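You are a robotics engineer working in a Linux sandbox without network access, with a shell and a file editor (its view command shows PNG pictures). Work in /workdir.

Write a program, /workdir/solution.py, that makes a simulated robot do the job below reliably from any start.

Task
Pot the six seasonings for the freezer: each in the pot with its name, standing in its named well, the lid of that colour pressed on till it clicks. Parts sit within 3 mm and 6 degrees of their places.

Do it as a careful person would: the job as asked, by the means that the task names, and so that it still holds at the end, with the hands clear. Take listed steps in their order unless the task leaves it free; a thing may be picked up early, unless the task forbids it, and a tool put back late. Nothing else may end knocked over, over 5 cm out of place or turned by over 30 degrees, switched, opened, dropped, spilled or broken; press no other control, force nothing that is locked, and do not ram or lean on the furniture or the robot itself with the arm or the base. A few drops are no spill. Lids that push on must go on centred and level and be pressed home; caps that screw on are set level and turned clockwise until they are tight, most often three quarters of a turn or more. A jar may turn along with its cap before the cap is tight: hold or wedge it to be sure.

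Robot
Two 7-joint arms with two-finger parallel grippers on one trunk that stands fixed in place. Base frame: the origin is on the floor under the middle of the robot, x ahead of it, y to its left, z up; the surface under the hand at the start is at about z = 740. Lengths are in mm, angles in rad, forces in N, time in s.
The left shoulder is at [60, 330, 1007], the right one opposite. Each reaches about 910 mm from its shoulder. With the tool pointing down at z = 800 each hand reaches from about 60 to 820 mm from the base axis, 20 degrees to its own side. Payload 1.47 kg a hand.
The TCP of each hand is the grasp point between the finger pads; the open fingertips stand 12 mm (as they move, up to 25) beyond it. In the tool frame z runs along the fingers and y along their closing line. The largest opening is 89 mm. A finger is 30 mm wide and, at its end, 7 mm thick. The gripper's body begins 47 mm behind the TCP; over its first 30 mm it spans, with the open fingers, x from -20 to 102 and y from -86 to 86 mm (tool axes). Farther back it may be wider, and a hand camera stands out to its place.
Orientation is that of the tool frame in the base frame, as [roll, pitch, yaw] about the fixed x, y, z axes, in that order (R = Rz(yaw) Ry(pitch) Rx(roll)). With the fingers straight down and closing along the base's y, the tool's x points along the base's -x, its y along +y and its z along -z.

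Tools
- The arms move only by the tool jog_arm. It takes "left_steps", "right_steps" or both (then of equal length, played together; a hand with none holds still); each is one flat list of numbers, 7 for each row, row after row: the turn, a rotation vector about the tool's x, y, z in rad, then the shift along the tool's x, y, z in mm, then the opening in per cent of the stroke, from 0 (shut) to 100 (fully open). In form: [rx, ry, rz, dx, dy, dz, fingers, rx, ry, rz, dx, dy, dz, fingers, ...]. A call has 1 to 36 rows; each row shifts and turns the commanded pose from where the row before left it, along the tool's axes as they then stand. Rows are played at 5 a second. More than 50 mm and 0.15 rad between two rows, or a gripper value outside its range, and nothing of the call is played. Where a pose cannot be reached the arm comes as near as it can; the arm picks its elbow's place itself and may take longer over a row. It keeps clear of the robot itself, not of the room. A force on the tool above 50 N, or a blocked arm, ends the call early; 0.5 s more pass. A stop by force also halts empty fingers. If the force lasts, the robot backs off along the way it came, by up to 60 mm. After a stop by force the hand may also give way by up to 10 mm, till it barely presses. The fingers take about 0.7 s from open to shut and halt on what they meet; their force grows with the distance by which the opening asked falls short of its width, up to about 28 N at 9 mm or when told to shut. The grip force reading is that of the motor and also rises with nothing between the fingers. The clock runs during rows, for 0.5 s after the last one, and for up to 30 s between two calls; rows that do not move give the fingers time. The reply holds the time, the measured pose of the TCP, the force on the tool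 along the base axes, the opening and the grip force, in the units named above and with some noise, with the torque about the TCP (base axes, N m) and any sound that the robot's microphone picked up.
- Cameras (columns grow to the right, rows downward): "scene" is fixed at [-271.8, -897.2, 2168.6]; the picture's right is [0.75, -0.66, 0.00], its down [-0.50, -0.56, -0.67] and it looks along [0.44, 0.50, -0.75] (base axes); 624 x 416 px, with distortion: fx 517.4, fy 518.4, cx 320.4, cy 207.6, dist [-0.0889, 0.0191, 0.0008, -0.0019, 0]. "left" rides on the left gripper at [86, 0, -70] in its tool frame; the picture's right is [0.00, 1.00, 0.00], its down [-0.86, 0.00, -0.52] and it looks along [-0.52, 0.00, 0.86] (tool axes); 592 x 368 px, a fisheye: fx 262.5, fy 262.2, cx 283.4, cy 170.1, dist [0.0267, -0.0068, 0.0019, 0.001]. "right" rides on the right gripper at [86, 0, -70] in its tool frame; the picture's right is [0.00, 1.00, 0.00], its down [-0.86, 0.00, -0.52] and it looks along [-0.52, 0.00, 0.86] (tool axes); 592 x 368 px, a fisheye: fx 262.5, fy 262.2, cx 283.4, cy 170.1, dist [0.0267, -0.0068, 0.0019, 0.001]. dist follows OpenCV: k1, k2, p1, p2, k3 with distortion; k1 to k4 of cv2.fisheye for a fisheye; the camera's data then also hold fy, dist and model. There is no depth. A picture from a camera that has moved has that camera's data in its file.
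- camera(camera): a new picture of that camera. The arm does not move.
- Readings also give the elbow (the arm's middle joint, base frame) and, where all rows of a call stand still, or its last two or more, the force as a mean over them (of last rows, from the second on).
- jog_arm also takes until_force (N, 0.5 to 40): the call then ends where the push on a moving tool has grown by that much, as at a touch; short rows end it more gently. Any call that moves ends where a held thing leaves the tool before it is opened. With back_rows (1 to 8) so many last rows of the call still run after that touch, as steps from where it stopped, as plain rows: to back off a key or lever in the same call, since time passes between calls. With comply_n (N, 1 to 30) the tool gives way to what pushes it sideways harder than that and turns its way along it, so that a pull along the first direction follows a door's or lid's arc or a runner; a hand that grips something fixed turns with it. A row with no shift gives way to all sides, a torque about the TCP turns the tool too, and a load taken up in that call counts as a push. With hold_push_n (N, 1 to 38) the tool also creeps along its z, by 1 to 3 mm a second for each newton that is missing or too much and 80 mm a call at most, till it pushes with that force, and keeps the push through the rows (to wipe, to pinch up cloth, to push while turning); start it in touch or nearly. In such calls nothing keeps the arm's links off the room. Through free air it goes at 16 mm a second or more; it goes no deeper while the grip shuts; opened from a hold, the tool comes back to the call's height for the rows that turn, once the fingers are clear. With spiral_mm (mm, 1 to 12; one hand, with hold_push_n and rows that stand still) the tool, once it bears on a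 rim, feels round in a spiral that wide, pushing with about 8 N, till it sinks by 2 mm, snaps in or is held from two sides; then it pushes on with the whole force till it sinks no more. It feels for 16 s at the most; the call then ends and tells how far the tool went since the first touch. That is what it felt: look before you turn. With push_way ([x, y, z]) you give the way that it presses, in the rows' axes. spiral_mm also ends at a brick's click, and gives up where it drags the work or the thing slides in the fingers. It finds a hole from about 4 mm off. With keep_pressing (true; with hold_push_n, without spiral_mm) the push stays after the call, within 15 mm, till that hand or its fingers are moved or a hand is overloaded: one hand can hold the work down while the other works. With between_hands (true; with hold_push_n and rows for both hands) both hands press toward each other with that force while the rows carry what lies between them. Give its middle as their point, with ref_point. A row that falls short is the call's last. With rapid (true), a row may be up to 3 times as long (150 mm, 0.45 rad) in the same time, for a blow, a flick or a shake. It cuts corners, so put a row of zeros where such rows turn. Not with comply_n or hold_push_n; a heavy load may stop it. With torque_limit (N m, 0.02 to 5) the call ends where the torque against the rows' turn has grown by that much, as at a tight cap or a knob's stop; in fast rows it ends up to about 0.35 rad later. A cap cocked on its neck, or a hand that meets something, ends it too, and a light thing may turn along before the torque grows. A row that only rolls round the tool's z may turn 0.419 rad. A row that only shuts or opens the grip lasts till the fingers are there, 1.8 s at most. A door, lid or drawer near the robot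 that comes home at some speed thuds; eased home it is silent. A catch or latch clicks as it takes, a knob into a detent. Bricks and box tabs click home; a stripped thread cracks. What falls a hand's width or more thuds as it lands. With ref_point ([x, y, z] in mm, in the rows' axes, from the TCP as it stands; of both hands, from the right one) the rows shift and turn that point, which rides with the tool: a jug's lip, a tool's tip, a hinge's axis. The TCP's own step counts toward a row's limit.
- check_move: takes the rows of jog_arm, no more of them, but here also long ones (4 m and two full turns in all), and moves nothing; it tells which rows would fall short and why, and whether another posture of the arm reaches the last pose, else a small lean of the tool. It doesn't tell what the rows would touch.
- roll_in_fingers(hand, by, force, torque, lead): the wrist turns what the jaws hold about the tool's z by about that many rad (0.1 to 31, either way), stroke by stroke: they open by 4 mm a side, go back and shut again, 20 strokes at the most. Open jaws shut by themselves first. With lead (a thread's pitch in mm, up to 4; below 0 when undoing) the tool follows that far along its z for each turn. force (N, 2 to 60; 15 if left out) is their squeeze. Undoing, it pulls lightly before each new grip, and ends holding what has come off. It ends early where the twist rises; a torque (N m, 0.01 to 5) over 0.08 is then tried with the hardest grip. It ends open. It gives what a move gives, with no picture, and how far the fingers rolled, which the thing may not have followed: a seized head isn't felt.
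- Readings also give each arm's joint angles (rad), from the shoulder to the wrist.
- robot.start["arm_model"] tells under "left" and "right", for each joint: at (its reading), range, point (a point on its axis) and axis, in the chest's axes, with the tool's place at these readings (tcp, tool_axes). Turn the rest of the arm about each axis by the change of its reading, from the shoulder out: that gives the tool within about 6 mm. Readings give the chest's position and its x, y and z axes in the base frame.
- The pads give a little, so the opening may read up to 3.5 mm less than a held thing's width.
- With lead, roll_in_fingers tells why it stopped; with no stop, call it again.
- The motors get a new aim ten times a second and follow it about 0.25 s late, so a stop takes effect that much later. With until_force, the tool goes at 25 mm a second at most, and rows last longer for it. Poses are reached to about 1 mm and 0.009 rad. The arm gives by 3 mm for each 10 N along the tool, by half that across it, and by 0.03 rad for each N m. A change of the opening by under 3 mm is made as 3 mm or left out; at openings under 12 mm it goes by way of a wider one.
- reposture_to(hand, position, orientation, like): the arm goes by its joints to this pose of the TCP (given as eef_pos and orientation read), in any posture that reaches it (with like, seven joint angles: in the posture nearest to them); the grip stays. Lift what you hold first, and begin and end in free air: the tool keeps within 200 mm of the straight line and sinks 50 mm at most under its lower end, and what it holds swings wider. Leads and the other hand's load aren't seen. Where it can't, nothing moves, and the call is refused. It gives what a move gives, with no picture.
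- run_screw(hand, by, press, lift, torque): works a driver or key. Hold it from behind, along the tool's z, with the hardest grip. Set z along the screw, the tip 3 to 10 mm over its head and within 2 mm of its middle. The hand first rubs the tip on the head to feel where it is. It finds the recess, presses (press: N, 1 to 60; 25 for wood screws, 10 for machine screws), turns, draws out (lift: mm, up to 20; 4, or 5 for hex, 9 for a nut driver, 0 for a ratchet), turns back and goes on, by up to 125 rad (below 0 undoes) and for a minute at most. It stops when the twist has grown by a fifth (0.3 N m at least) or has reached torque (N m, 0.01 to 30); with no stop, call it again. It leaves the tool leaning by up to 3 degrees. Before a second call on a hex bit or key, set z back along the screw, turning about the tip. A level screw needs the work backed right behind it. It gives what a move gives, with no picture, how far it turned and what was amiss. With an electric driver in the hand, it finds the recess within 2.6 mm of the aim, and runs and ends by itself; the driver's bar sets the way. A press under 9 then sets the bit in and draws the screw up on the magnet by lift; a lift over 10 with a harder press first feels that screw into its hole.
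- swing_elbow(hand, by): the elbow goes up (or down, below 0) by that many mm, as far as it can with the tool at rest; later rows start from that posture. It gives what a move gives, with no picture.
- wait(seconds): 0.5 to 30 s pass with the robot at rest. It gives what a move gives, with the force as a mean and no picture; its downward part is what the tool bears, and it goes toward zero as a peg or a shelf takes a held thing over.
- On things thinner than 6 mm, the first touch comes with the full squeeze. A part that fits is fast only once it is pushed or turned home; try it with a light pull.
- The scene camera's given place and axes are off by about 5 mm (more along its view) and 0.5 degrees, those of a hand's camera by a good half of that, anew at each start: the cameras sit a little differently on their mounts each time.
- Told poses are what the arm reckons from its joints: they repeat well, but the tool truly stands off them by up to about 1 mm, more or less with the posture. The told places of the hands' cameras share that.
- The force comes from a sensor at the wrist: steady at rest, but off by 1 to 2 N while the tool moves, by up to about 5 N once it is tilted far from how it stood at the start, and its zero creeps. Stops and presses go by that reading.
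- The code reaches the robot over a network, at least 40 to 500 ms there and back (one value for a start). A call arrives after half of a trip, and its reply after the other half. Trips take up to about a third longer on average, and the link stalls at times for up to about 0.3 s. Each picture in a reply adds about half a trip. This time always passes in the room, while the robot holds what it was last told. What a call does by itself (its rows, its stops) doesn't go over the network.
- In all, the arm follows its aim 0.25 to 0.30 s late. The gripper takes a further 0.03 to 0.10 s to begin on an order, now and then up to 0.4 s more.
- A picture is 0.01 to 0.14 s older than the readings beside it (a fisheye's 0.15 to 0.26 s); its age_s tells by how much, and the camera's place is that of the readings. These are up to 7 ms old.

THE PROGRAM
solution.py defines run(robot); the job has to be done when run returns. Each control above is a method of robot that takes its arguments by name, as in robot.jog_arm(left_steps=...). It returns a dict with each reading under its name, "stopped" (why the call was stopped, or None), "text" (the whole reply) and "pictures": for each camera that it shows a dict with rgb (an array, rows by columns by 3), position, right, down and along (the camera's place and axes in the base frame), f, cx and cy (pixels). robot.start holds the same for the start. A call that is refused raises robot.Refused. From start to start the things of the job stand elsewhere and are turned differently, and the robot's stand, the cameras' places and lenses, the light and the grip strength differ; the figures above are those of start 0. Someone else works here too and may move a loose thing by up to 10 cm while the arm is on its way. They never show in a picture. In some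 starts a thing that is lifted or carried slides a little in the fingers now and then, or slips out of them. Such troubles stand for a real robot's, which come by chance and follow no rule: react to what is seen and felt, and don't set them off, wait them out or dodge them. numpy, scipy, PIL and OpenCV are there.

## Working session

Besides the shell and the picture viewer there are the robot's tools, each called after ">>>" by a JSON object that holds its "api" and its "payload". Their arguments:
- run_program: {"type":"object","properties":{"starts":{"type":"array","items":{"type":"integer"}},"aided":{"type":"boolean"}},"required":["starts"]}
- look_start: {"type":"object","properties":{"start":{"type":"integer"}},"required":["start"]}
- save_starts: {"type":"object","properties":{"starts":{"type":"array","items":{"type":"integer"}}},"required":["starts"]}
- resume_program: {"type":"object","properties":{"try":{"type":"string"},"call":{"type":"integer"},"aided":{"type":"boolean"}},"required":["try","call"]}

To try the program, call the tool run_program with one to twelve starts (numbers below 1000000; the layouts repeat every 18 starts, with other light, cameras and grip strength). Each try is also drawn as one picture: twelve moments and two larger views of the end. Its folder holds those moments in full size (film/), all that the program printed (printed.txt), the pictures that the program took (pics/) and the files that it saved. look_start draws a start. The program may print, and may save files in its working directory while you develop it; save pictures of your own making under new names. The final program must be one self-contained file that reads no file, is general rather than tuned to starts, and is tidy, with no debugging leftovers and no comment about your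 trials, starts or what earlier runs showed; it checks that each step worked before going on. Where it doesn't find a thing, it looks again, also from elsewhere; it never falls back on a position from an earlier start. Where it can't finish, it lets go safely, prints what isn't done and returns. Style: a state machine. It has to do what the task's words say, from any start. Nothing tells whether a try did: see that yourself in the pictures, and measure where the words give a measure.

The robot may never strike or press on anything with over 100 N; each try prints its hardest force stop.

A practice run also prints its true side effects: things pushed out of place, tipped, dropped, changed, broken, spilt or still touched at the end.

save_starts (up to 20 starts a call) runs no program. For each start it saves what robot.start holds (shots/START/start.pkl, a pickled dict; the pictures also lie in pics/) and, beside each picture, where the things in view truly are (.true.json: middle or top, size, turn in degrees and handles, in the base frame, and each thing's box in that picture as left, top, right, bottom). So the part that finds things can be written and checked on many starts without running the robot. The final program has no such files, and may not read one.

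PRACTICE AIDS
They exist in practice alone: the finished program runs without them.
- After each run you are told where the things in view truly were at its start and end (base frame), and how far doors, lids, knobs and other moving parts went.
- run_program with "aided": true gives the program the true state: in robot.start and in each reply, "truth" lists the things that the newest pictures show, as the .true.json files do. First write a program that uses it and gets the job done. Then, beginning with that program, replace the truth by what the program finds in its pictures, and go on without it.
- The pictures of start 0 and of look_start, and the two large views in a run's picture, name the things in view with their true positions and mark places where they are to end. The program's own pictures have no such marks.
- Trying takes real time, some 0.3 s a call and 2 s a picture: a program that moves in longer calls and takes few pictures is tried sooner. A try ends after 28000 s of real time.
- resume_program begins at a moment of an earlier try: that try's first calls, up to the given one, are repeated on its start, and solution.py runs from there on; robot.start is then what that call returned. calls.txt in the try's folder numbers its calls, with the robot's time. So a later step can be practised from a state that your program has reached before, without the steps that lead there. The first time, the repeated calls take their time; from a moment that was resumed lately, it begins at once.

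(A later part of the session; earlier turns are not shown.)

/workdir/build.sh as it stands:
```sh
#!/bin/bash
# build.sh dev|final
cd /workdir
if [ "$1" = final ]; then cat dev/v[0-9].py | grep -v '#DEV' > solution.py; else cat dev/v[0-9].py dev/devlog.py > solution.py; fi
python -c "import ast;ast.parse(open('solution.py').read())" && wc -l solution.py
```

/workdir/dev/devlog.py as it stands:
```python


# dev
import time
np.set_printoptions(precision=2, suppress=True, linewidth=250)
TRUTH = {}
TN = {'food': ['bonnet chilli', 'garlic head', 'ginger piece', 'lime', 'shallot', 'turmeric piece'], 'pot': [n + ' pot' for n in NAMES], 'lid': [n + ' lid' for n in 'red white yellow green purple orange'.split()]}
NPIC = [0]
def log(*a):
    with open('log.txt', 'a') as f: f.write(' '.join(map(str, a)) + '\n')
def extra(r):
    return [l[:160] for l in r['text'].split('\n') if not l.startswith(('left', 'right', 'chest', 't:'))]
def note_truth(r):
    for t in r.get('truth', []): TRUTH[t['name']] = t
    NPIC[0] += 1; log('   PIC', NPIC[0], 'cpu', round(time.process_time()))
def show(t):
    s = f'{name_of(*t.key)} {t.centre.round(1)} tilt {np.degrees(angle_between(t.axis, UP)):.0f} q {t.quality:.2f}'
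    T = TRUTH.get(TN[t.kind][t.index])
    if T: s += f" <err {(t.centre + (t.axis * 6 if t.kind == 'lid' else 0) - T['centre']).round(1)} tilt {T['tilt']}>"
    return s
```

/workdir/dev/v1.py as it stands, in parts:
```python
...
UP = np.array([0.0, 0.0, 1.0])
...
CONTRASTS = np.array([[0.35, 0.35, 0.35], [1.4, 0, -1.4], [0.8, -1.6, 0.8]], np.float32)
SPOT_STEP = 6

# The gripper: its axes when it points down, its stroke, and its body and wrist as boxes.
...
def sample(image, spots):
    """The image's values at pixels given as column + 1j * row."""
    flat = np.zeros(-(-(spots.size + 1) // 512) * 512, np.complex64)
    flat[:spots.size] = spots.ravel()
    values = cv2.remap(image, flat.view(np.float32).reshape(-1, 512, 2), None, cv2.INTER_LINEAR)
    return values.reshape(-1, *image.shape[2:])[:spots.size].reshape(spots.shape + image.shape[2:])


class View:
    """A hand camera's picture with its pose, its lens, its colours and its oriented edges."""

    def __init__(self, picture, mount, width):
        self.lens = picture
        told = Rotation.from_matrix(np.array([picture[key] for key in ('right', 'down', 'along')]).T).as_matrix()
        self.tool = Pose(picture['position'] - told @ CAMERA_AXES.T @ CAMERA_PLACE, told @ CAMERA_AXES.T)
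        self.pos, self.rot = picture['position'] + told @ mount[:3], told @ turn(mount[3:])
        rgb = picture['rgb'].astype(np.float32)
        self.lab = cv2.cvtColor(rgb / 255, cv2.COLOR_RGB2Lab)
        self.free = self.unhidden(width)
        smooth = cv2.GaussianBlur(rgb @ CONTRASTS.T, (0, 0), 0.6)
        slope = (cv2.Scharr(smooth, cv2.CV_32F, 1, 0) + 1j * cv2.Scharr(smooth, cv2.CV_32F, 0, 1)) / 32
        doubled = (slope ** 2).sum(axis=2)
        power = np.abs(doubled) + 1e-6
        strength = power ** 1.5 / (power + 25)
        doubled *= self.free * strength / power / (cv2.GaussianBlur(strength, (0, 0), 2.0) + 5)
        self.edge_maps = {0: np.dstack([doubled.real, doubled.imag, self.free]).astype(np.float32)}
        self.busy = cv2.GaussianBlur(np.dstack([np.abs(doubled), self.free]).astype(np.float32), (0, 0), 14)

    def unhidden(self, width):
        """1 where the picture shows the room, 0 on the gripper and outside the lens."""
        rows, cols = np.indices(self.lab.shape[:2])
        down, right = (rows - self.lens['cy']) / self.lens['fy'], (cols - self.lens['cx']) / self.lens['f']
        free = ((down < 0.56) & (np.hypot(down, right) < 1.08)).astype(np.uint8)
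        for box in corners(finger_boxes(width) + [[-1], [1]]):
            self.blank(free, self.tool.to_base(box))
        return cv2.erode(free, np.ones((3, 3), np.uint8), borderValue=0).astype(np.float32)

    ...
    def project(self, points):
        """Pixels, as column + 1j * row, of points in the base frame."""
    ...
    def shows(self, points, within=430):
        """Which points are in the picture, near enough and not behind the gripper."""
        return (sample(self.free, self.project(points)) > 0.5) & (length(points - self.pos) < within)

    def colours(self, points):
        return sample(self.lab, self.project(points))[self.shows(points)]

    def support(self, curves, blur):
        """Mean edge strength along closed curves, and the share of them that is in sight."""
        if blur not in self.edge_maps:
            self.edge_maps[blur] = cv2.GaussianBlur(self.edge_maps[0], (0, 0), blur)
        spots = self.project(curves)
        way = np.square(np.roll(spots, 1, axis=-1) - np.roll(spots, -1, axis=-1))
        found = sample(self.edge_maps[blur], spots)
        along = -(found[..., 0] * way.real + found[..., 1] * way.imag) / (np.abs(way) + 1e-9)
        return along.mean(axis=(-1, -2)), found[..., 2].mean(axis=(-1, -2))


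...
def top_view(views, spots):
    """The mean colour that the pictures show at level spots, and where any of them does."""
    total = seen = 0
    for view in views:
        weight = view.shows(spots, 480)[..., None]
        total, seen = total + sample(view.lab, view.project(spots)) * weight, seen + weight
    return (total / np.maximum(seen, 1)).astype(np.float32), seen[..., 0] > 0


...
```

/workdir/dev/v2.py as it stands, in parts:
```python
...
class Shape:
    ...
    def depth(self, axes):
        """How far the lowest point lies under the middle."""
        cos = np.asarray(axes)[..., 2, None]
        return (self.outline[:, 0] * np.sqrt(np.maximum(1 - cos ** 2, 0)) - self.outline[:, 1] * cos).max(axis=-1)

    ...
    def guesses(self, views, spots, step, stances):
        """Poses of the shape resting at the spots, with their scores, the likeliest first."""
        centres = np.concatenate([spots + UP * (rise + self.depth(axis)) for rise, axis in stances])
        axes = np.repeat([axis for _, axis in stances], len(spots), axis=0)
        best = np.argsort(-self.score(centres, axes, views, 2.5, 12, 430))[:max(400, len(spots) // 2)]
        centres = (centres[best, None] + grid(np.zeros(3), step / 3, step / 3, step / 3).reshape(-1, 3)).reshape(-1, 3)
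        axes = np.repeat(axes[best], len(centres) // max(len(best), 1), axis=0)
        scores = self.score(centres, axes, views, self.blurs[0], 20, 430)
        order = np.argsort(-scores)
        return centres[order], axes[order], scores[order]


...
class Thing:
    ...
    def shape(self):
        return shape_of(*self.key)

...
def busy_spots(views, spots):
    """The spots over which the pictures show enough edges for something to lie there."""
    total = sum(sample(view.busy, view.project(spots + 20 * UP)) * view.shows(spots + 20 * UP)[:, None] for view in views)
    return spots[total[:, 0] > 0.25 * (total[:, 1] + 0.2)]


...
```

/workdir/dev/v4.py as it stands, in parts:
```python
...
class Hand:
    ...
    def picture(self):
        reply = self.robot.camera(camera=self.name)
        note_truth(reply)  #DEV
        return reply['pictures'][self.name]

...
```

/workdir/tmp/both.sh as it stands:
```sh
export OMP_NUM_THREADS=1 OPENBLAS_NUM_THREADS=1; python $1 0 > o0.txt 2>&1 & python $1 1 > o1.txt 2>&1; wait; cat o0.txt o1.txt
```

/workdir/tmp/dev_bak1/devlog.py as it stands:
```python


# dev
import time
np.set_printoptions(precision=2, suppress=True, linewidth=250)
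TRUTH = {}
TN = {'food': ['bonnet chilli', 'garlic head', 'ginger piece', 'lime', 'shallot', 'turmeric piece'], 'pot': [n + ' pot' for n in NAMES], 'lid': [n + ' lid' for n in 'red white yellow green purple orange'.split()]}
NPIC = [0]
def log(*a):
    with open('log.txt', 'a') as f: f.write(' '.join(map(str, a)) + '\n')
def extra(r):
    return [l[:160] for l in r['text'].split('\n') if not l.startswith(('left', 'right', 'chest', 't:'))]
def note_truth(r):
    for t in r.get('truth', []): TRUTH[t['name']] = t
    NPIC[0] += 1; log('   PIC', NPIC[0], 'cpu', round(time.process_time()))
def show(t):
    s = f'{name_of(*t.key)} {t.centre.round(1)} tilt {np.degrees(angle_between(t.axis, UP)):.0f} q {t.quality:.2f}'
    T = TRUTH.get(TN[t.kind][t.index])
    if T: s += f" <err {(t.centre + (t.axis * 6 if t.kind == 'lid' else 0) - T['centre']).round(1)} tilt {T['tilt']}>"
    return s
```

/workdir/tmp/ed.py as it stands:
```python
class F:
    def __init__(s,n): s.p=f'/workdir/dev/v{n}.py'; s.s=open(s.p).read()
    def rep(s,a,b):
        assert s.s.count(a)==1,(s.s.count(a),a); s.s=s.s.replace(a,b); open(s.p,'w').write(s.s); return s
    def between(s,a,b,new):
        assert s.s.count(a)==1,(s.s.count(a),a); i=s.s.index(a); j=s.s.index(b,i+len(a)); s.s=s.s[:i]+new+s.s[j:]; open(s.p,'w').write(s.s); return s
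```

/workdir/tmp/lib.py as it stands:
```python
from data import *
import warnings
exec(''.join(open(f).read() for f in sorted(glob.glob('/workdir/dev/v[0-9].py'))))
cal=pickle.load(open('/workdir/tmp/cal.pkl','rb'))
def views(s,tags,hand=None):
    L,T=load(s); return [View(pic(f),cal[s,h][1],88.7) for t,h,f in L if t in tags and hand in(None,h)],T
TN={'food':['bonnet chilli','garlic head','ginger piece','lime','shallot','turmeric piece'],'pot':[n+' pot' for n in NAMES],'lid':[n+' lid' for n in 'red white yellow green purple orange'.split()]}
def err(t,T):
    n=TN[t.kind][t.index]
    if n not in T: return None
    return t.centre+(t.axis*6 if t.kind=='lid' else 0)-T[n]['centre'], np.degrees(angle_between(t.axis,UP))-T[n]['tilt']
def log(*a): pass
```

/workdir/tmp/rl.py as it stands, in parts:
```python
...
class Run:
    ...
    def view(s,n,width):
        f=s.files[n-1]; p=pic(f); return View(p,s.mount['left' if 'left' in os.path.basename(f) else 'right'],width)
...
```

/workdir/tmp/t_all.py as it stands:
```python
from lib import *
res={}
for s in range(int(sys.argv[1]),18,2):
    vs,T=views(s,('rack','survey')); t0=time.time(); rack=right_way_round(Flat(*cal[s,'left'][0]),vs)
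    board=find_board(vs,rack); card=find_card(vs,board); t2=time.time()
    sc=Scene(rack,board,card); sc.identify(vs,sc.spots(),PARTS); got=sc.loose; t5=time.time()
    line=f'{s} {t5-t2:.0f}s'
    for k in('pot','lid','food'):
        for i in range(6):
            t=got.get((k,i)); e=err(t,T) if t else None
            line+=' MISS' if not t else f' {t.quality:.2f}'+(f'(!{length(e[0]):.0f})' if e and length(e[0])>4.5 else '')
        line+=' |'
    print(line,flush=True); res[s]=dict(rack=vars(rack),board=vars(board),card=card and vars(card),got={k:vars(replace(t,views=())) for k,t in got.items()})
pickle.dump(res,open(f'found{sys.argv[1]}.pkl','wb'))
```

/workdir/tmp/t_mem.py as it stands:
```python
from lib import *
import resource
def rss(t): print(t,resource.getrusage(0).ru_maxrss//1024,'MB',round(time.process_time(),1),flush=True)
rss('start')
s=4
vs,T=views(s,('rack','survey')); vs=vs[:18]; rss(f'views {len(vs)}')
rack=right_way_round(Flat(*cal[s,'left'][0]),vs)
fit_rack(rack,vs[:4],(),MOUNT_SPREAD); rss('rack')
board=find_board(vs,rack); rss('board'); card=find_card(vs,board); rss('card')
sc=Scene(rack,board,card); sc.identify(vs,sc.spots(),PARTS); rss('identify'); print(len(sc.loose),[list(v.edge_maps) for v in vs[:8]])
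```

```bash
cd /workdir/tmp && cat > e6.py <<'E'
from ed import F
f=F(1)
f.rep('''SPOT_STEP = 6
''','''EDGE_UNIT = 4096
SPOT_STEP = 6
''')
f.rep('''    """A hand camera's picture with its pose, its lens, its colours and its oriented edges."""
''','''    """A hand camera's picture with its pose, its lens and its oriented edges (whole numbers, to save memory)."""
''')
f.between('''        rgb = picture['rgb'].astype(np.float32)
''','''        slope = (''','''        self.rgb = np.ascontiguousarray(picture['rgb'], np.uint8)
        self.free = self.unhidden(width)
        smooth = cv2.GaussianBlur(self.rgb @ CONTRASTS.T, (0, 0), 0.6)
''')
f.between('''        self.edge_maps = {0: np.dstack([doubled.real''','''    def unhidden''','''        self.edge_maps = {0: (EDGE_UNIT * np.dstack([doubled.real, doubled.imag, self.free])).astype(np.int16)}
        self.busy = cv2.GaussianBlur(np.dstack([np.abs(doubled), self.free]).astype(np.float32), (0, 0), 14)[::4, ::4].copy()

''')
f.rep("np.indices(self.lab.shape[:2])","np.indices(self.rgb.shape[:2])")
f.rep("borderValue=0).astype(np.float32)","borderValue=0)")
f.rep('''    def colours(self, points):
        return sample(self.lab, self.project(points))[self.shows(points)]
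''','''    def lab(self, points):
        """The CIE colours at points."""
        pixels = sample(self.rgb, self.project(points)).reshape(1, -1, 3).astype(np.float32)
        return cv2.cvtColor(pixels / 255, cv2.COLOR_RGB2Lab).reshape(points.shape) if points.size else points

    def colours(self, points):
        return self.lab(points[self.shows(points)])
''')
f.rep('''        found = sample(self.edge_maps[blur], spots)
''','''        found = sample(self.edge_maps[blur], spots) / np.float32(EDGE_UNIT)
''')
f.rep("sample(view.lab, view.project(spots))","view.lab(spots)")
F(2).rep("sample(view.busy, view.project(spots + 20 * UP))","sample(view.busy, view.project(spots + 20 * UP) / 4)")
F(2).rep('''        centres = np.concatenate([spots + UP * (rise + self.depth(axis)) for rise, axis in stances])
        axes = np.repeat([axis for _, axis in stances], len(spots), axis=0)
''','''        centres = np.concatenate([spots + UP * (rise + self.depth(axis)) for rise, axis in stances], dtype=np.float32)
        axes = np.repeat(np.array([axis for _, axis in stances], np.float32), len(spots), axis=0)
''')
E
python e6.py; OMP_NUM_THREADS=1 python t_mem.py;  bash both.sh t_all.py
```

```text
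start 83 MB 0.8
views 18 144 MB 2.2
rack 148 MB 3.6
board 167 MB 5.3
card 167 MB 8.1
identify 243 MB 27.0
18 [[0, 3, 1.5], [0, 3, 1.5], [0, 3, 1.5], [0, 3, 1.5], [0], [0], [0], [0]]
0 34s 0.55 0.49 0.55 0.64 0.67 0.60 | 0.94 0.96 0.79 0.88(!5) 0.72 0.85 | 0.68 0.55 0.57 0.66 0.57(!6) 0.67 |
2 37s 0.58 0.50 0.58 0.68 0.69 0.59 | 0.95 1.08 0.83 1.03 0.78 1.01 | 0.68 0.66 0.59 0.67 0.61 0.40 |
4 20s 0.60 0.59 0.54 0.69 0.54 0.60 | 0.90 0.96 1.02 0.90 0.81 0.95 | 0.69 0.69 0.50 0.68 0.62 0.69 |
6 35s 0.58 0.51 0.59 0.46 0.63 0.53 | 0.73 1.01 0.95 0.89 0.92 0.88 | 0.68 0.65 0.52 0.66 0.58(!5) 0.44 |
8 39s 0.61 0.48 0.51 0.66 0.55 0.54 | 0.92 0.85 0.87 0.88 0.66 0.86 | 0.68 0.67 0.54 0.66 0.62 0.52 |
10 24s 0.58 0.54 0.55 0.61 0.61 0.55 | 0.65 0.70 0.72 0.87 0.73 0.88 | 0.67 0.58 0.59 0.67 0.63(!5) 0.65 |
12 19s 0.67 0.57 0.63 0.60 0.72 0.67 | 0.85 0.87 0.85 0.88 0.84 0.85 | 0.68 0.65 0.60 0.66 0.65 0.67 |
14 20s 0.58 0.51 0.58 0.64 0.69 0.62 | 0.97 0.93 0.94 0.88 1.00 0.90 | 0.69 0.55(!5) 0.58 0.66 0.58(!5) 0.68 |
16 37s 0.61 0.42 0.59 0.65 0.65 0.61 | 0.95 0.94 0.93 0.98 0.93 0.79 | 0.68 0.63 0.65 0.66 0.64 0.67 |
1 24s 0.60 0.57 0.52 0.65 0.57 0.63 | 0.90 0.86 0.83 0.72 0.70 0.86 | 0.69 0.62(!6) 0.45 0.67 0.66 0.66 |
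3 23s 0.58 0.52 0.52 0.62 0.56 0.60 | 0.71 0.97 0.97 0.82 0.84 0.78 | 0.66 0.67 0.53 0.67 0.64 0.61 |
5 25s 0.60 0.53 0.57 0.63 0.58 0.54 | 1.03 1.07 0.99 1.02 1.06 0.96 | 0.69 0.66 0.60 0.68 0.66 0.42 |
7 36s 0.69 0.60 0.63 0.34 0.64 0.64 | 0.93 0.91 0.87 0.79 1.02 0.83 | 0.68 0.54 0.65 0.67 0.64 0.61 |
9 37s 0.60 0.37 0.55 0.63 0.66 0.59 | 0.96 1.00 0.86 0.94 0.88 0.87 | 0.68 0.64 0.59 0.68 0.66 0.68 |
11 50s 0.56 0.47 0.56 0.61 0.51 0.56 | 0.93 0.85 0.69 0.89 0.95 0.72 | 0.67 0.53 0.58 0.58 0.52(!5) 0.68 |
13 37s 0.50 0.46 0.51 0.56 0.49 0.59 | 0.83 0.95 0.92 0.85 0.72 0.89 | 0.69 0.55 0.53 0.66 0.57(!5) 0.56 |
15 34s 0.64 0.58 0.62 0.57 0.44 0.66 | 0.98 0.86 0.88 1.02 0.90 0.92 | 0.69 0.57 0.58 0.68 0.63 0.68 |
17 35s 0.59 0.47 0.53 0.60 0.59 0.53 | 1.00 0.89 0.88 0.91 0.98 0.93 | 0.69 0.69 0.55 0.69 0.60(!5) 0.56 |
```

```bash
cd /workdir && ./build.sh dev && wc -l runs/016_start9/calls.txt runs/017_start19/calls.txt && sed -n 100,128p runs/017_start19/log.txt | sed -E "s/'push_way': \[[^]]*\]//; s/ +/ /g" | cut -c1-170; sed -n '/^inspect/,$p' runs/017_start19/log.txt | sed -E "s/ +/ /g" | cut -c1-170; head -c 600 runs/017_start19/calls.txt
```

```text
1434 solution.py
  374 runs/016_start9/calls.txt
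  384 runs/017_start19/calls.txt
  758 total
 alone lime pot [438.3 149.6 780.9] tilt 1 q 0.56 <err [-1.7 0.6 3.9] tilt 0> joint lime pot [439.5 150.4 778.6] tilt 1 q 0.65 <err [-0.5 1.4 1.6] tilt 0>
grasp lime pot
 plan left 0.0 True [439.1 150.26 798.62] [ 0.02 0. -1. ] 1.0
 jog left 2 {} [437.67 149.89 873.61] err [ 0.23 0.91 -0.61] F [0.1, -0.4, 0.3] w 73.9 t 167.6 []
 jog left 10 {'until_force': 5} [439.1 150.26 798.62] err [-0.1 0.24 0.48] F [-0.4, -0.4, 0.3] w 73.9 t 172.7 []
 jog left 2 {} [439. 150.5 799.1] err [0.3 0. 0.6] F [-1.0, 0.1, 2.7] w 53.6 t 175.1 []
carry lime pot
 plan left 0.0 True [447.28 10.44 814.07] [ 0. 0. -1.] 0.95
 jog left 9 {} [447.28 10.44 890. ] err [ 0.32 -0.54 -0.3 ] F [0.0, -0.3, -0.1] w 53.6 t 179.2 []
align lime pot
 PIC 23 cpu 73
 held [ 0.36 0. 21.07] [-0. -0. -1.] -> [-0.25 0.31 22.33] [-0. -0. -1.] lime pot [447.3 11. 868.4] tilt 0 q 0.55 <err [0.3 1. 1.4] tilt 2> 
 rack [496.59 -76.35 2.07] 0.84
 jog left 2 {} [446.83 9.67 885. ] err [ 0.07 -0.67 -0.3 ] F [-0.3, -0.5, -0.2] w 53.6 t 182.6 []
lower lime pot
 jog left 13 {'until_force': 5} [446.83 9.67 807.07] err [ 0.97 -0.27 8.93] F [-0.2, -0.2, 0.7] w 53.6 t 187.7 ["stopped in row 11 (left hand): the force on the tool chan
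seat lime pot
 high 1.9
 high 1.9
release lime pot
 jog left 2 {} [447.8 9.4 816. ] err [-0.8 0.6 0.3] F [-0.3, -0.5, 0.2] w 68.5 t 189.7 []
 jog left 3 {} [447. 10. 890.] err [-0.6 -1. -0.3] F [-0.3, -0.3, 0.2] w 68.5 t 191.6 []
verify lime pot
 PIC 24 cpu 73
 verify lime pot [448.8 10.2 793. ] tilt 0 q 0.50 <err [ 1.8 1.2 -0. ] tilt 0> [2.32 0.3 0. ] [48. 10. 19. 13. 59. 35.]
choose lime pot
approach turmeric pot
 plan left 0.1 True [504.3 346.72 798.25] [ 0.01 0.02 -1. ] 1.05
 jog left 13 {} [503.46 344.85 873.22] err [ 0.84 0.35 -0.02] F [0.0, -0.3, 0.0] w 74.4 t 198.9 []
inspect None
 jog right 2 {} [453.4 12.7 890. ] err [-0.1 0.1 -0.3] F [-0.6, 0.8, 0.1] w 88.3 t 854.1 []
 jog right 16 {} [452.93 -79.4 930. ] err [ 0.47 -0.4 0.3 ] F [-0.4, 0.8, 0.3] w 88.3 t 859.7 []
 PIC 73 cpu 111
 jog right 13 {} [507.93 -44.4 920. ] err [ 0.47 -0.5 0.2 ] F [-0.5, 1.0, 0.1] w 88.3 t 865.8 []
 PIC 74 cpu 112
 jog right 14 {} [ 527.93 -104.4 930. ] err [ 0.77 -0.4 0.4 ] F [-0.5, 0.9, 0.2] w 88.3 t 872.2 []
 PIC 75 cpu 112
 rack [498.02 -79.2 2.02] 0.63
 verify chilli lid [542.1 10.8 820.9] tilt 1 q 0.93 <err [ 0.1 -1.2 0.9] tilt 0> [0.24 0.43 0.91] [ 0. 293. 115. 219. 201. 28.]
 verify garlic lid [545.7 -77.8 821.2] tilt 1 q 0.57 [ 0.74 -0.28 1.19] [81. 6. 69. 50. 59. 71.]
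 verify ginger lid [ 548.1 -166.3 821.2] tilt 1 q 0.82 <err [ 1. -2.2 1.2] tilt 0> [ 0.02 -0.81 1.2 ] [160. 180. 1. 78. 255. 71.]
 verify lime lid [448. 6.9 820.9] tilt 0 q 0.83 <err [ 0. -1.2 0.9] tilt 0> [ 0.09 -0.24 0.93] [218. 247. 68. 1. 212. 172.]
 verify shallot lid [451.3 -81. 821.1] tilt 1 q 0.84 [ 0.28 -0.17 1.06] [174. 225. 171. 200. 1. 201.]
 verify turmeric lid [ 454.2 -168.8 821.3] tilt 1 q 0.75 [ 0.1 -0.04 1.26] [ 39. 166. 32. 156. 221. 1.]
finish None
 jog right 22 {} [ 370. -480. 1000.] err [0. 0.5 0.8] F [-0.3, 0.7, 0.0] w 88.3 t 882.0 []
 jog left 2 {} [ 370. 480. 1000.] err [ 0. -0.4 0.4] F [-0.1, -0.8, 0.0] w 88.8 t 884.7 []
1 1.9 s reposture_to
2 4.7 s reposture_to
3 5.2 s check_move
4 6.2 s jog_arm
5 6.4 s check_move
6 10.0 s jog_arm
7 10.2 s camera
8 10.4 s check_move
9 13.9 s jog_arm
10 14.0 s camera
11 14.2 s check_move
12 17.5 s jog_arm
13 17.8 s camera
14 18.1 s check_move
15 21.2 s jog_arm
16 21.4 s camera
17 21.6 s check_move
18 23.8 s jog_arm
19 23.9 s camera
20 24.1 s check_move
21 26.8 s jog_arm
22 27.0 s camera
23 27.2 s check_move
24 29.1 s jog_arm
25 29.2 s camera
26 29.4 s check_move
27 31.5 s jog_arm
28 31.6 s camera
29 31.9 s check_move
30 34.0 s jog_arm
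31 34.1 s camera
32 36.2 s check_move
33 3
```

>>> {"api": "run_program", "payload": {"starts": [20,23,24,25,26,27,29,30,31,32], "aided": true}}

```text
start 20: the program ran to its end; ended at 736 s after 439 calls; force stops 0; side effects: none; picture: runs/018_start20/film.png
truly, at the start (base frame, mm): cold rack middle [468.0, -47.0, 768.0], turned 97.0 degrees; chilli pot middle [491.0, 410.0, 773.0], turned -77.0 degrees; garlic head middle [585.0, -371.0, 769.0], turned -31.0 degrees; ginger pot middle [650.0, 342.0, 777.0], turned -147.0 degrees; garlic pot middle [376.0, 270.0, 773.0], turned -12.0 degrees; ginger piece middle [660.0, 32.0, 761.0], turned -42.0 degrees; lime pot middle [401.0, 155.0, 777.0], turned 162.0 degrees; shallot pot middle [490.0, 289.0, 777.0], turned -129.0 degrees; bonnet chilli middle [591.0, 147.0, 766.0], turned -27.0 degrees; shallot middle [666.0, 111.0, 768.0], turned 8.0 degrees; turmeric pot middle [572.0, 259.0, 777.0], turned -93.0 degrees; turmeric piece middle [720.0, -284.0, 751.0], turned -57.0 degrees; lime middle [655.0, -270.0, 769.0], turned -15.0 degrees; red lid middle [556.0, -455.0, 766.0], turned 7.0 degrees; yellow lid middle [372.0, -247.0, 764.0], turned -95.0 degrees; green lid middle [467.0, -416.0, 766.0], turned 121.0 degrees
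truly, at the end (base frame, mm): cold rack middle [468.0, -47.0, 768.0], turned 97.0 degrees; chilli pot middle [429.0, -141.0, 793.0], turned -145.0 degrees; ginger pot middle [405.0, 34.0, 793.0], turned 168.0 degrees; garlic pot middle [417.0, -54.0, 793.0], turned -89.0 degrees; lime pot middle [521.0, -129.0, 793.0], turned 128.0 degrees; shallot pot middle [511.0, -42.0, 793.0], turned -165.0 degrees; bonnet chilli middle [431.0, -144.0, 786.0], turned -60.0 degrees; shallot middle [505.0, -38.0, 788.0], turned -10.0 degrees; turmeric pot middle [500.0, 46.0, 793.0], turned -118.0 degrees; turmeric piece middle [496.0, 39.0, 780.0], turned -2.0 degrees; lime middle [518.0, -124.0, 789.0], turned 6.0 degrees; red lid middle [429.0, -141.0, 826.0], turned 45.0 degrees; yellow lid middle [405.0, 34.0, 826.0], turned -73.0 degrees; green lid middle [521.0, -129.0, 826.0], turned 162.0 degrees; white lid middle [417.0, -54.0, 826.0], turned -99.0 degrees; orange lid middle [500.0, 46.0, 826.0], turned -81.0 degrees
turmeric: the fingers met something
All six seasonings are potted, in their wells, with their lids on.

start 23: the program ran to its end; ended at 571 s after 384 calls; force stops 0; side effects: none; picture: runs/018_start23/film.png
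truly, at the start (base frame, mm): cold rack middle [494.0, 128.0, 768.0], turned -89.0 degrees; chilli pot middle [562.0, 345.0, 777.0], turned -175.0 degrees; garlic head middle [406.0, -141.0, 769.0], turned -133.0 degrees; ginger pot middle [540.0, 460.0, 777.0], turned 109.0 degrees; garlic pot middle [641.0, 489.0, 777.0], turned 57.0 degrees; ginger piece middle [659.0, 202.0, 761.0], turned -38.0 degrees; lime pot middle [469.0, 310.0, 777.0], turned -96.0 degrees; shallot pot middle [508.0, 554.0, 777.0], turned 85.0 degrees; bonnet chilli middle [767.0, 277.0, 753.0], turned -101.0 degrees; shallot middle [661.0, 280.0, 768.0], turned 10.0 degrees; turmeric pot middle [363.0, 399.0, 772.0], turned 67.0 degrees; turmeric piece middle [724.0, 203.0, 751.0], turned -55.0 degrees; lime middle [665.0, -101.0, 769.0], turned -13.0 degrees; red lid middle [477.0, -194.0, 766.0], turned 175.0 degrees; yellow lid middle [410.0, -54.0, 766.0], turned 1.0 degrees; green lid middle [582.0, -175.0, 766.0], turned 121.0 degrees
truly, at the end (base frame, mm): cold rack middle [494.0, 128.0, 768.0], turned -89.0 degrees; chilli pot middle [545.0, 217.0, 793.0], turned -177.0 degrees; ginger pot middle [548.0, 41.0, 793.0], turned 62.0 degrees; garlic pot middle [547.0, 129.0, 793.0], turned 25.0 degrees; lime pot middle [450.0, 216.0, 793.0], turned -111.0 degrees; shallot pot middle [453.0, 128.0, 793.0], turned 38.0 degrees; turmeric pot middle [454.0, 39.0, 793.0], turned 4.0 degrees; turmeric piece middle [451.0, 46.0, 780.0], turned -94.0 degrees; red lid middle [545.0, 217.0, 826.0], turned -142.0 degrees; yellow lid middle [548.0, 41.0, 826.0], turned 15.0 degrees; green lid middle [450.0, 216.0, 826.0], turned 151.0 degrees; white lid middle [547.0, 129.0, 826.0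], turned 56.0 degrees; purple lid middle [453.0, 128.0, 826.0], turned -125.0 degrees; orange lid middle [454.0, 39.0, 826.0], turned -34.0 degrees; kitchen cloth middle [588.0, -611.0, 763.0], its own corners [[556.0, -707.0, 746.0], [629.0, -679.0, 741.0], [599.0, -530.0, 741.0], [480.0, -582.0, 741.0]], 24% lying open
All six seasonings are potted, in their wells, with their lids on.

start 24: the program ran to its end; ended at 689 s after 433 calls; force stops 0; side effects: none; picture: runs/018_start24/film.png
truly, at the start (base frame, mm): cold rack middle [473.0, 50.0, 768.0], turned -90.0 degrees; chilli pot middle [688.0, 355.0, 777.0], turned -71.0 degrees; garlic head middle [524.0, 223.0, 769.0], turned 7.0 degrees; ginger pot middle [549.0, 303.0, 777.0], turned 64.0 degrees; garlic pot middle [594.0, 495.0, 773.0], turned 126.0 degrees; ginger piece middle [639.0, 121.0, 761.0], turned -39.0 degrees; lime pot middle [349.0, 268.0, 773.0], turned 97.0 degrees; shallot pot middle [467.0, 421.0, 777.0], turned -173.0 degrees; bonnet chilli middle [718.0, 206.0, 754.0], turned 112.0 degrees; shallot middle [643.0, 199.0, 768.0], turned 9.0 degrees; turmeric pot middle [349.0, 366.0, 773.0], turned -37.0 degrees; turmeric piece middle [703.0, -13.0, 752.0], turned -107.0 degrees; lime middle [639.0, -183.0, 769.0], turned -14.0 degrees; red lid middle [354.0, -263.0, 763.0], turned 126.0 degrees; yellow lid middle [675.0, -96.0, 766.0], turned -116.0 degrees; green lid middle [641.0, -317.0, 766.0], turned 20.0 degrees
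truly, at the end (base frame, mm): cold rack middle [472.0, 50.0, 768.0], turned -90.0 degrees; chilli pot middle [523.0, 139.0, 793.0], turned -99.0 degrees; ginger pot middle [525.0, -37.0, 793.0], turned 23.0 degrees; garlic pot middle [525.0, 51.0, 793.0], turned 79.0 degrees; ginger piece middle [530.0, -40.0, 781.0], turned -63.0 degrees; lime pot middle [430.0, 139.0, 793.0], turned 18.0 degrees; shallot pot middle [430.0, 51.0, 793.0], turned 141.0 degrees; turmeric pot middle [431.0, -37.0, 793.0], turned -152.0 degrees; turmeric piece middle [438.0, -40.0, 780.0], turned -63.0 degrees; lime middle [427.0, 140.0, 788.0], turned 35.0 degrees; red lid middle [523.0, 139.0, 826.0], turned 178.0 degrees; yellow lid middle [525.0, -37.0, 826.0], turned -102.0 degrees; green lid middle [430.0, 139.0, 826.0], turned 64.0 degrees; white lid middle [525.0, 51.0, 826.0], turned -160.0 degrees; purple lid middle [430.0, 51.0, 826.0], turned -78.0 degrees; orange lid middle [431.0, -37.0, 826.0], turned -11.0 degrees
ginger pot: the fingers did not shut on it
turmeric: it is not in its place
All six seasonings are potted, in their wells, with their lids on.

start 25: the program ran to its end; ended at 1004 s after 587 calls; force stops 0; side effects: none; picture: runs/018_start25/film.png
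truly, at the start (base frame, mm): cold rack middle [513.0, -4.0, 768.0], turned -88.0 degrees; chilli pot middle [565.0, 190.0, 777.0], turned -7.0 degrees; garlic head middle [688.0, 18.0, 769.0], turned -91.0 degrees; ginger pot middle [469.0, 199.0, 777.0], turned 125.0 degrees; garlic pot middle [404.0, 421.0, 777.0], turned 143.0 degrees; ginger piece middle [677.0, 75.0, 761.0], turned -36.0 degrees; lime pot middle [343.0, 296.0, 766.0], turned 89.0 degrees; shallot pot middle [563.0, 370.0, 777.0], turned -1.0 degrees; bonnet chilli middle [690.0, 210.0, 766.0], turned 91.0 degrees; shallot middle [677.0, 152.0, 768.0], turned 11.0 degrees; turmeric pot middle [651.0, 370.0, 777.0], turned -125.0 degrees; turmeric piece middle [646.0, -53.0, 760.0], turned -22.0 degrees; lime middle [690.0, -229.0, 769.0], turned -11.0 degrees; red lid middle [456.0, -335.0, 766.0], turned 31.0 degrees; yellow lid middle [422.0, -220.0, 766.0], turned 165.0 degrees; green lid middle [484.0, -457.0, 760.0], turned 65.0 degrees
truly, at the end (base frame, mm): cold rack middle [514.0, -3.0, 768.0], turned -88.0 degrees; chilli pot middle [563.0, 87.0, 793.0], turned 5.0 degrees; garlic head middle [567.0, 4.0, 790.0], turned -94.0 degrees; ginger pot middle [570.0, -89.0, 793.0], turned 131.0 degrees; garlic pot middle [566.0, -1.0, 793.0], turned 96.0 degrees; ginger piece middle [564.0, -86.0, 781.0], turned -36.0 degrees; lime pot middle [468.0, 83.0, 793.0], turned 91.0 degrees; shallot pot middle [472.0, -5.0, 793.0], turned -4.0 degrees; bonnet chilli middle [569.0, 88.0, 786.0], turned 83.0 degrees; shallot middle [468.0, -6.0, 788.0], turned -1.0 degrees; turmeric pot middle [476.0, -93.0, 793.0], turned -172.0 degrees; turmeric piece middle [470.0, -90.0, 780.0], turned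 -27.0 degrees; lime middle [471.0, 88.0, 789.0], turned 21.0 degrees; red lid middle [499.0, -228.0, 768.0], turned 154.0 degrees; yellow lid middle [570.0, -89.0, 826.0], turned 177.0 degrees; green lid middle [468.0, 83.0, 826.0], turned 123.0 degrees
lime pot: it is no longer where it was seen
chilli lid: stopped in row 11 (right hand): the held thing left the tool
chilli lid: the fingers did not shut on it
chilli lid: the fingers did not shut on it
chilli lid: not found
chilli lid: not found
Not in place: chilli lid

start 26: the program ran to its end; ended at 633 s after 407 calls; force stops 0; side effects: none; picture: runs/018_start26/film.png
truly, at the start (base frame, mm): cold rack middle [530.0, 7.0, 768.0], turned -90.0 degrees; chilli pot middle [558.0, 217.0, 777.0], turned -90.0 degrees; garlic head middle [624.0, -391.0, 769.0], turned -93.0 degrees; ginger pot middle [508.0, 299.0, 777.0], turned 50.0 degrees; garlic pot middle [426.0, 417.0, 777.0], turned 102.0 degrees; ginger piece middle [694.0, 77.0, 761.0], turned -40.0 degrees; lime pot middle [440.0, 208.0, 777.0], turned 107.0 degrees; shallot pot middle [553.0, 461.0, 771.0], turned -174.0 degrees; bonnet chilli middle [646.0, 244.0, 766.0], turned -170.0 degrees; shallot middle [699.0, 157.0, 768.0], turned 9.0 degrees; turmeric pot middle [648.0, 375.0, 777.0], turned 117.0 degrees; turmeric piece middle [764.0, -48.0, 748.0], turned 45.0 degrees; lime middle [698.0, -225.0, 769.0], turned -13.0 degrees; red lid middle [480.0, -175.0, 766.0], turned 99.0 degrees; yellow lid middle [718.0, -301.0, 766.0], turned -151.0 degrees; green lid middle [708.0, -143.0, 768.0], turned 113.0 degrees
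truly, at the end (base frame, mm): cold rack middle [530.0, 7.0, 768.0], turned -90.0 degrees; chilli pot middle [582.0, 95.0, 793.0], turned -105.0 degrees; ginger pot middle [583.0, -80.0, 793.0], turned -24.0 degrees; garlic pot middle [582.0, 8.0, 793.0], turned 55.0 degrees; ginger piece middle [584.0, -77.0, 781.0], turned -57.0 degrees; lime pot middle [488.0, 95.0, 793.0], turned 107.0 degrees; shallot pot middle [488.0, 6.0, 793.0], turned 149.0 degrees; shallot middle [482.0, 5.0, 788.0], turned 14.0 degrees; turmeric pot middle [489.0, -81.0, 793.0], turned 72.0 degrees; turmeric piece middle [481.0, -79.0, 785.0], turned 56.0 degrees; lime middle [487.0, 90.0, 789.0], turned 18.0 degrees; red lid middle [582.0, 95.0, 826.0], turned 129.0 degrees; yellow lid middle [583.0, -80.0, 826.0], turned -121.0 degrees; green lid middle [488.0, 95.0, 826.0], turned 141.0 degrees; white lid middle [582.0, 8.0, 826.0], turned 25.0 degrees; orange lid middle [489.0, -81.0, 826.0], turned -75.0 degrees
turmeric pot: it is no longer where it was seen
All six seasonings are potted, in their wells, with their lids on.

start 27: the program ran to its end; ended at 626 s after 398 calls; force stops 0; side effects: none; picture: runs/018_start27/film.png
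truly, at the start (base frame, mm): cold rack middle [399.0, 91.0, 768.0], turned -92.0 degrees; chilli pot middle [303.0, 286.0, 777.0], turned -14.0 degrees; garlic head middle [499.0, -111.0, 769.0], turned 107.0 degrees; ginger pot middle [434.0, 517.0, 777.0], turned 174.0 degrees; garlic pot middle [349.0, 535.0, 773.0], turned -24.0 degrees; ginger piece middle [566.0, 155.0, 761.0], turned -42.0 degrees; lime pot middle [422.0, 391.0, 777.0], turned -39.0 degrees; shallot pot middle [609.0, 391.0, 777.0], turned 95.0 degrees; bonnet chilli middle [513.0, 457.0, 766.0], turned -53.0 degrees; shallot middle [573.0, 234.0, 768.0], turned 7.0 degrees; turmeric pot middle [310.0, 398.0, 777.0], turned 117.0 degrees; turmeric piece middle [508.0, 319.0, 760.0], turned -44.0 degrees; lime middle [559.0, -147.0, 769.0], turned -16.0 degrees; red lid middle [331.0, -206.0, 766.0], turned -92.0 degrees; yellow lid middle [333.0, -118.0, 766.0], turned -92.0 degrees; green lid middle [586.0, -49.0, 768.0], turned -76.0 degrees
truly, at the end (base frame, mm): cold rack middle [400.0, 91.0, 768.0], turned -92.0 degrees; chilli pot middle [454.0, 177.0, 793.0], turned -26.0 degrees; garlic head middle [451.0, 90.0, 789.0], turned 126.0 degrees; ginger pot middle [450.0, 1.0, 793.0], turned 101.0 degrees; garlic pot middle [452.0, 89.0, 793.0], turned -100.0 degrees; ginger piece middle [457.0, 1.0, 781.0], turned -30.0 degrees; lime pot middle [360.0, 180.0, 793.0], turned -68.0 degrees; shallot pot middle [358.0, 92.0, 793.0], turned 67.0 degrees; shallot middle [352.0, 90.0, 788.0], turned -15.0 degrees; turmeric pot middle [356.0, 4.0, 793.0], turned 56.0 degrees; turmeric piece middle [357.0, 10.0, 780.0], turned -94.0 degrees; lime middle [363.0, 180.0, 789.0], turned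 19.0 degrees; red lid middle [455.0, 177.0, 826.0], turned -45.0 degrees; yellow lid middle [450.0, 1.0, 826.0], turned -75.0 degrees; white lid middle [452.0, 89.0, 826.0], turned 112.0 degrees; orange lid middle [356.0, 4.0, 826.0], turned -179.0 degrees
All six seasonings are potted, in their wells, with their lids on.

start 29: the program ran to its end; ended at 697 s after 382 calls; force stops 0; side effects: none; picture: runs/018_start29/film.png
truly, at the start (base frame, mm): cold rack middle [486.0, 78.0, 768.0], turned -88.0 degrees; chilli pot middle [394.0, 476.0, 777.0], turned -102.0 degrees; garlic head middle [518.0, -91.0, 769.0], turned 172.0 degrees; ginger pot middle [491.0, 406.0, 777.0], turned 78.0 degrees; garlic pot middle [495.0, 536.0, 770.0], turned 101.0 degrees; ginger piece middle [649.0, 152.0, 761.0], turned -39.0 degrees; lime pot middle [391.0, 292.0, 777.0], turned -27.0 degrees; shallot pot middle [646.0, 427.0, 777.0], turned 109.0 degrees; bonnet chilli middle [634.0, 37.0, 766.0], turned 137.0 degrees; shallot middle [652.0, 231.0, 768.0], turned 11.0 degrees; turmeric pot middle [402.0, 387.0, 777.0], turned 105.0 degrees; turmeric piece middle [687.0, 27.0, 760.0], turned -86.0 degrees; lime middle [659.0, -150.0, 769.0], turned -12.0 degrees; red lid middle [434.0, -221.0, 766.0], turned -88.0 degrees; yellow lid middle [431.0, -133.0, 766.0], turned -88.0 degrees; green lid middle [519.0, -334.0, 766.0], turned 110.0 degrees
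truly, at the end (base frame, mm): cold rack middle [486.0, 78.0, 768.0], turned -88.0 degrees; chilli pot middle [536.0, 168.0, 793.0], turned -147.0 degrees; ginger pot middle [541.0, -9.0, 793.0], turned 31.0 degrees; garlic pot middle [538.0, 79.0, 793.0], turned 57.0 degrees; ginger piece middle [537.0, -11.0, 781.0], turned -71.0 degrees; lime pot middle [442.0, 166.0, 793.0], turned -30.0 degrees; shallot pot middle [444.0, 78.0, 793.0], turned 62.0 degrees; shallot middle [440.0, 74.0, 788.0], turned -3.0 degrees; turmeric pot middle [446.0, -10.0, 793.0], turned 72.0 degrees; turmeric piece middle [440.0, -3.0, 780.0], turned -97.0 degrees; lime middle [439.0, 162.0, 788.0], turned 20.0 degrees; red lid middle [536.0, 168.0, 826.0], turned -49.0 degrees; yellow lid middle [541.0, -9.0, 826.0], turned -75.0 degrees; green lid middle [442.0, 166.0, 826.0], turned 167.0 degrees; white lid middle [538.0, 79.0, 826.0], turned 110.0 degrees; purple lid middle [444.0, 78.0, 826.0], turned 81.0 degrees
All six seasonings are potted, in their wells, with their lids on.

start 30: the program ran to its end; ended at 621 s after 403 calls; force stops 0; side effects: none; picture: runs/018_start30/film.png
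truly, at the start (base frame, mm): cold rack middle [526.0, 45.0, 768.0], turned -93.0 degrees; chilli pot middle [565.0, 254.0, 777.0], turned -93.0 degrees; garlic head middle [636.0, -303.0, 769.0], turned -22.0 degrees; ginger pot middle [697.0, 437.0, 777.0], turned 46.0 degrees; garlic pot middle [526.0, 503.0, 765.0], turned 94.0 degrees; ginger piece middle [694.0, 107.0, 761.0], turned -43.0 degrees; lime pot middle [405.0, 234.0, 772.0], turned 177.0 degrees; shallot pot middle [654.0, 351.0, 777.0], turned -5.0 degrees; bonnet chilli middle [622.0, 445.0, 766.0], turned -11.0 degrees; shallot middle [702.0, 186.0, 768.0], turned 7.0 degrees; turmeric pot middle [442.0, 357.0, 777.0], turned -120.0 degrees; turmeric piece middle [696.0, 37.0, 760.0], turned -71.0 degrees; lime middle [682.0, -195.0, 769.0], turned -16.0 degrees; red lid middle [406.0, -272.0, 766.0], turned 26.0 degrees; yellow lid middle [433.0, -152.0, 766.0], turned -63.0 degrees; green lid middle [567.0, -247.0, 766.0], turned -97.0 degrees
truly, at the end (base frame, mm): cold rack middle [526.0, 45.0, 768.0], turned -93.0 degrees; chilli pot middle [583.0, 131.0, 793.0], turned -105.0 degrees; garlic head middle [580.0, 40.0, 789.0], turned 11.0 degrees; ginger pot middle [574.0, -45.0, 793.0], turned 2.0 degrees; garlic pot middle [579.0, 43.0, 793.0], turned 51.0 degrees; lime pot middle [489.0, 135.0, 793.0], turned -166.0 degrees; shallot pot middle [485.0, 47.0, 793.0], turned -47.0 degrees; bonnet chilli middle [580.0, 130.0, 787.0], turned -38.0 degrees; shallot middle [489.0, 52.0, 788.0], turned -14.0 degrees; turmeric pot middle [481.0, -40.0, 793.0], turned -150.0 degrees; red lid middle [583.0, 131.0, 826.0], turned -1.0 degrees; yellow lid middle [574.0, -45.0, 826.0],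 turned -41.0 degrees; green lid middle [489.0, 135.0, 826.0], turned -64.0 degrees; white lid middle [579.0, 43.0, 826.0], turned 145.0 degrees; purple lid middle [485.0, 47.0, 826.0], turned -9.0 degrees; orange lid middle [481.0, -40.0, 826.0], turned 82.0 degrees
lime pot: it is no longer where it was seen
All six seasonings are potted, in their wells, with their lids on.

start 31: the program ran to its end; ended at 722 s after 399 calls; force stops 0; side effects: none; picture: runs/018_start31/film.png
truly, at the start (base frame, mm): cold rack middle [479.0, 21.0, 768.0], turned -90.0 degrees; chilli pot middle [399.0, 310.0, 777.0], turned -115.0 degrees; garlic head middle [718.0, -125.0, 758.0], turned -154.0 degrees; ginger pot middle [509.0, 331.0, 777.0], turned 78.0 degrees; garlic pot middle [661.0, 379.0, 777.0], turned -173.0 degrees; ginger piece middle [644.0, 91.0, 761.0], turned -40.0 degrees; lime pot middle [418.0, 231.0, 777.0], turned -90.0 degrees; shallot pot middle [525.0, 475.0, 771.0], turned -35.0 degrees; bonnet chilli middle [673.0, 230.0, 766.0], turned 104.0 degrees; shallot middle [648.0, 171.0, 768.0], turned 9.0 degrees; turmeric pot middle [372.0, 478.0, 770.0], turned 25.0 degrees; turmeric piece middle [744.0, -3.0, 748.0], turned 176.0 degrees; lime middle [648.0, -211.0, 769.0], turned -13.0 degrees; red lid middle [422.0, -277.0, 766.0], turned -90.0 degrees; yellow lid middle [407.0, -185.0, 766.0], turned -30.0 degrees; green lid middle [571.0, -280.0, 766.0], turned 78.0 degrees
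truly, at the end (base frame, mm): cold rack middle [479.0, 21.0, 768.0], turned -90.0 degrees; chilli pot middle [531.0, 109.0, 793.0], turned -131.0 degrees; garlic head middle [528.0, 24.0, 790.0], turned -146.0 degrees; ginger pot middle [533.0, -67.0, 793.0], turned 46.0 degrees; garlic pot middle [532.0, 22.0, 793.0], turned 157.0 degrees; lime pot middle [437.0, 109.0, 793.0], turned -105.0 degrees; shallot pot middle [438.0, 21.0, 793.0], turned -97.0 degrees; bonnet chilli middle [538.0, 112.0, 786.0], turned 97.0 degrees; shallot middle [433.0, 17.0, 788.0], turned -15.0 degrees; turmeric pot middle [438.0, -67.0, 793.0], turned -51.0 degrees; turmeric piece middle [435.0, -64.0, 779.0], turned -170.0 degrees; lime middle [433.0, 112.0, 788.0], turned 37.0 degrees; red lid middle [531.0, 109.0, 826.0], turned -59.0 degrees; yellow lid middle [533.0, -67.0, 826.0], turned -15.0 degrees; green lid middle [437.0, 109.0, 826.0], turned 123.0 degrees; white lid middle [532.0, 22.0, 826.0], turned -68.0 degrees
All six seasonings are potted, in their wells, with their lids on.

start 32: the program ran to its end; ended at 687 s after 381 calls; force stops 0; side effects: none; picture: runs/018_start32/film.png
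truly, at the start (base frame, mm): cold rack middle [482.0, 33.0, 768.0], turned -89.0 degrees; chilli pot middle [523.0, 424.0, 777.0], turned 16.0 degrees; garlic head middle [722.0, -153.0, 758.0], turned 168.0 degrees; ginger pot middle [638.0, 390.0, 777.0], turned -57.0 degrees; garlic pot middle [354.0, 399.0, 773.0], turned 172.0 degrees; ginger piece middle [646.0, 105.0, 761.0], turned -40.0 degrees; lime pot middle [389.0, 231.0, 777.0], turned -30.0 degrees; shallot pot middle [539.0, 337.0, 777.0], turned -71.0 degrees; bonnet chilli middle [684.0, 254.0, 766.0], turned 140.0 degrees; shallot middle [650.0, 184.0, 768.0], turned 10.0 degrees; turmeric pot middle [418.0, 330.0, 777.0], turned -89.0 degrees; turmeric piece middle [698.0, -54.0, 760.0], turned 4.0 degrees; lime middle [652.0, -197.0, 769.0], turned -13.0 degrees; red lid middle [426.0, -305.0, 766.0], turned -179.0 degrees; yellow lid middle [396.0, -196.0, 766.0], turned 141.0 degrees; green lid middle [383.0, -424.0, 757.0], turned 43.0 degrees
truly, at the end (base frame, mm): cold rack middle [482.0, 33.0, 768.0], turned -89.0 degrees; chilli pot middle [533.0, 122.0, 793.0], turned -13.0 degrees; garlic head middle [535.0, 29.0, 790.0], turned 169.0 degrees; ginger pot middle [536.0, -54.0, 793.0], turned -104.0 degrees; garlic pot middle [535.0, 34.0, 793.0], turned -173.0 degrees; ginger piece middle [538.0, -59.0, 781.0], turned -43.0 degrees; lime pot middle [439.0, 121.0, 793.0], turned -31.0 degrees; shallot pot middle [441.0, 33.0, 793.0], turned -87.0 degrees; bonnet chilli middle [537.0, 126.0, 786.0], turned 122.0 degrees; shallot middle [438.0, 36.0, 788.0], turned -20.0 degrees; turmeric pot middle [442.0, -55.0, 793.0], turned -136.0 degrees; turmeric piece middle [437.0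, -49.0, 780.0], turned 2.0 degrees; lime middle [437.0, 116.0, 788.0], turned 21.0 degrees; yellow lid middle [536.0, -54.0, 826.0], turned 155.0 degrees; green lid middle [439.0, 121.0, 826.0], turned 117.0 degrees; orange lid middle [442.0, -55.0, 826.0], turned 25.0 degrees
All six seasonings are potted, in their wells, with their lids on.
```

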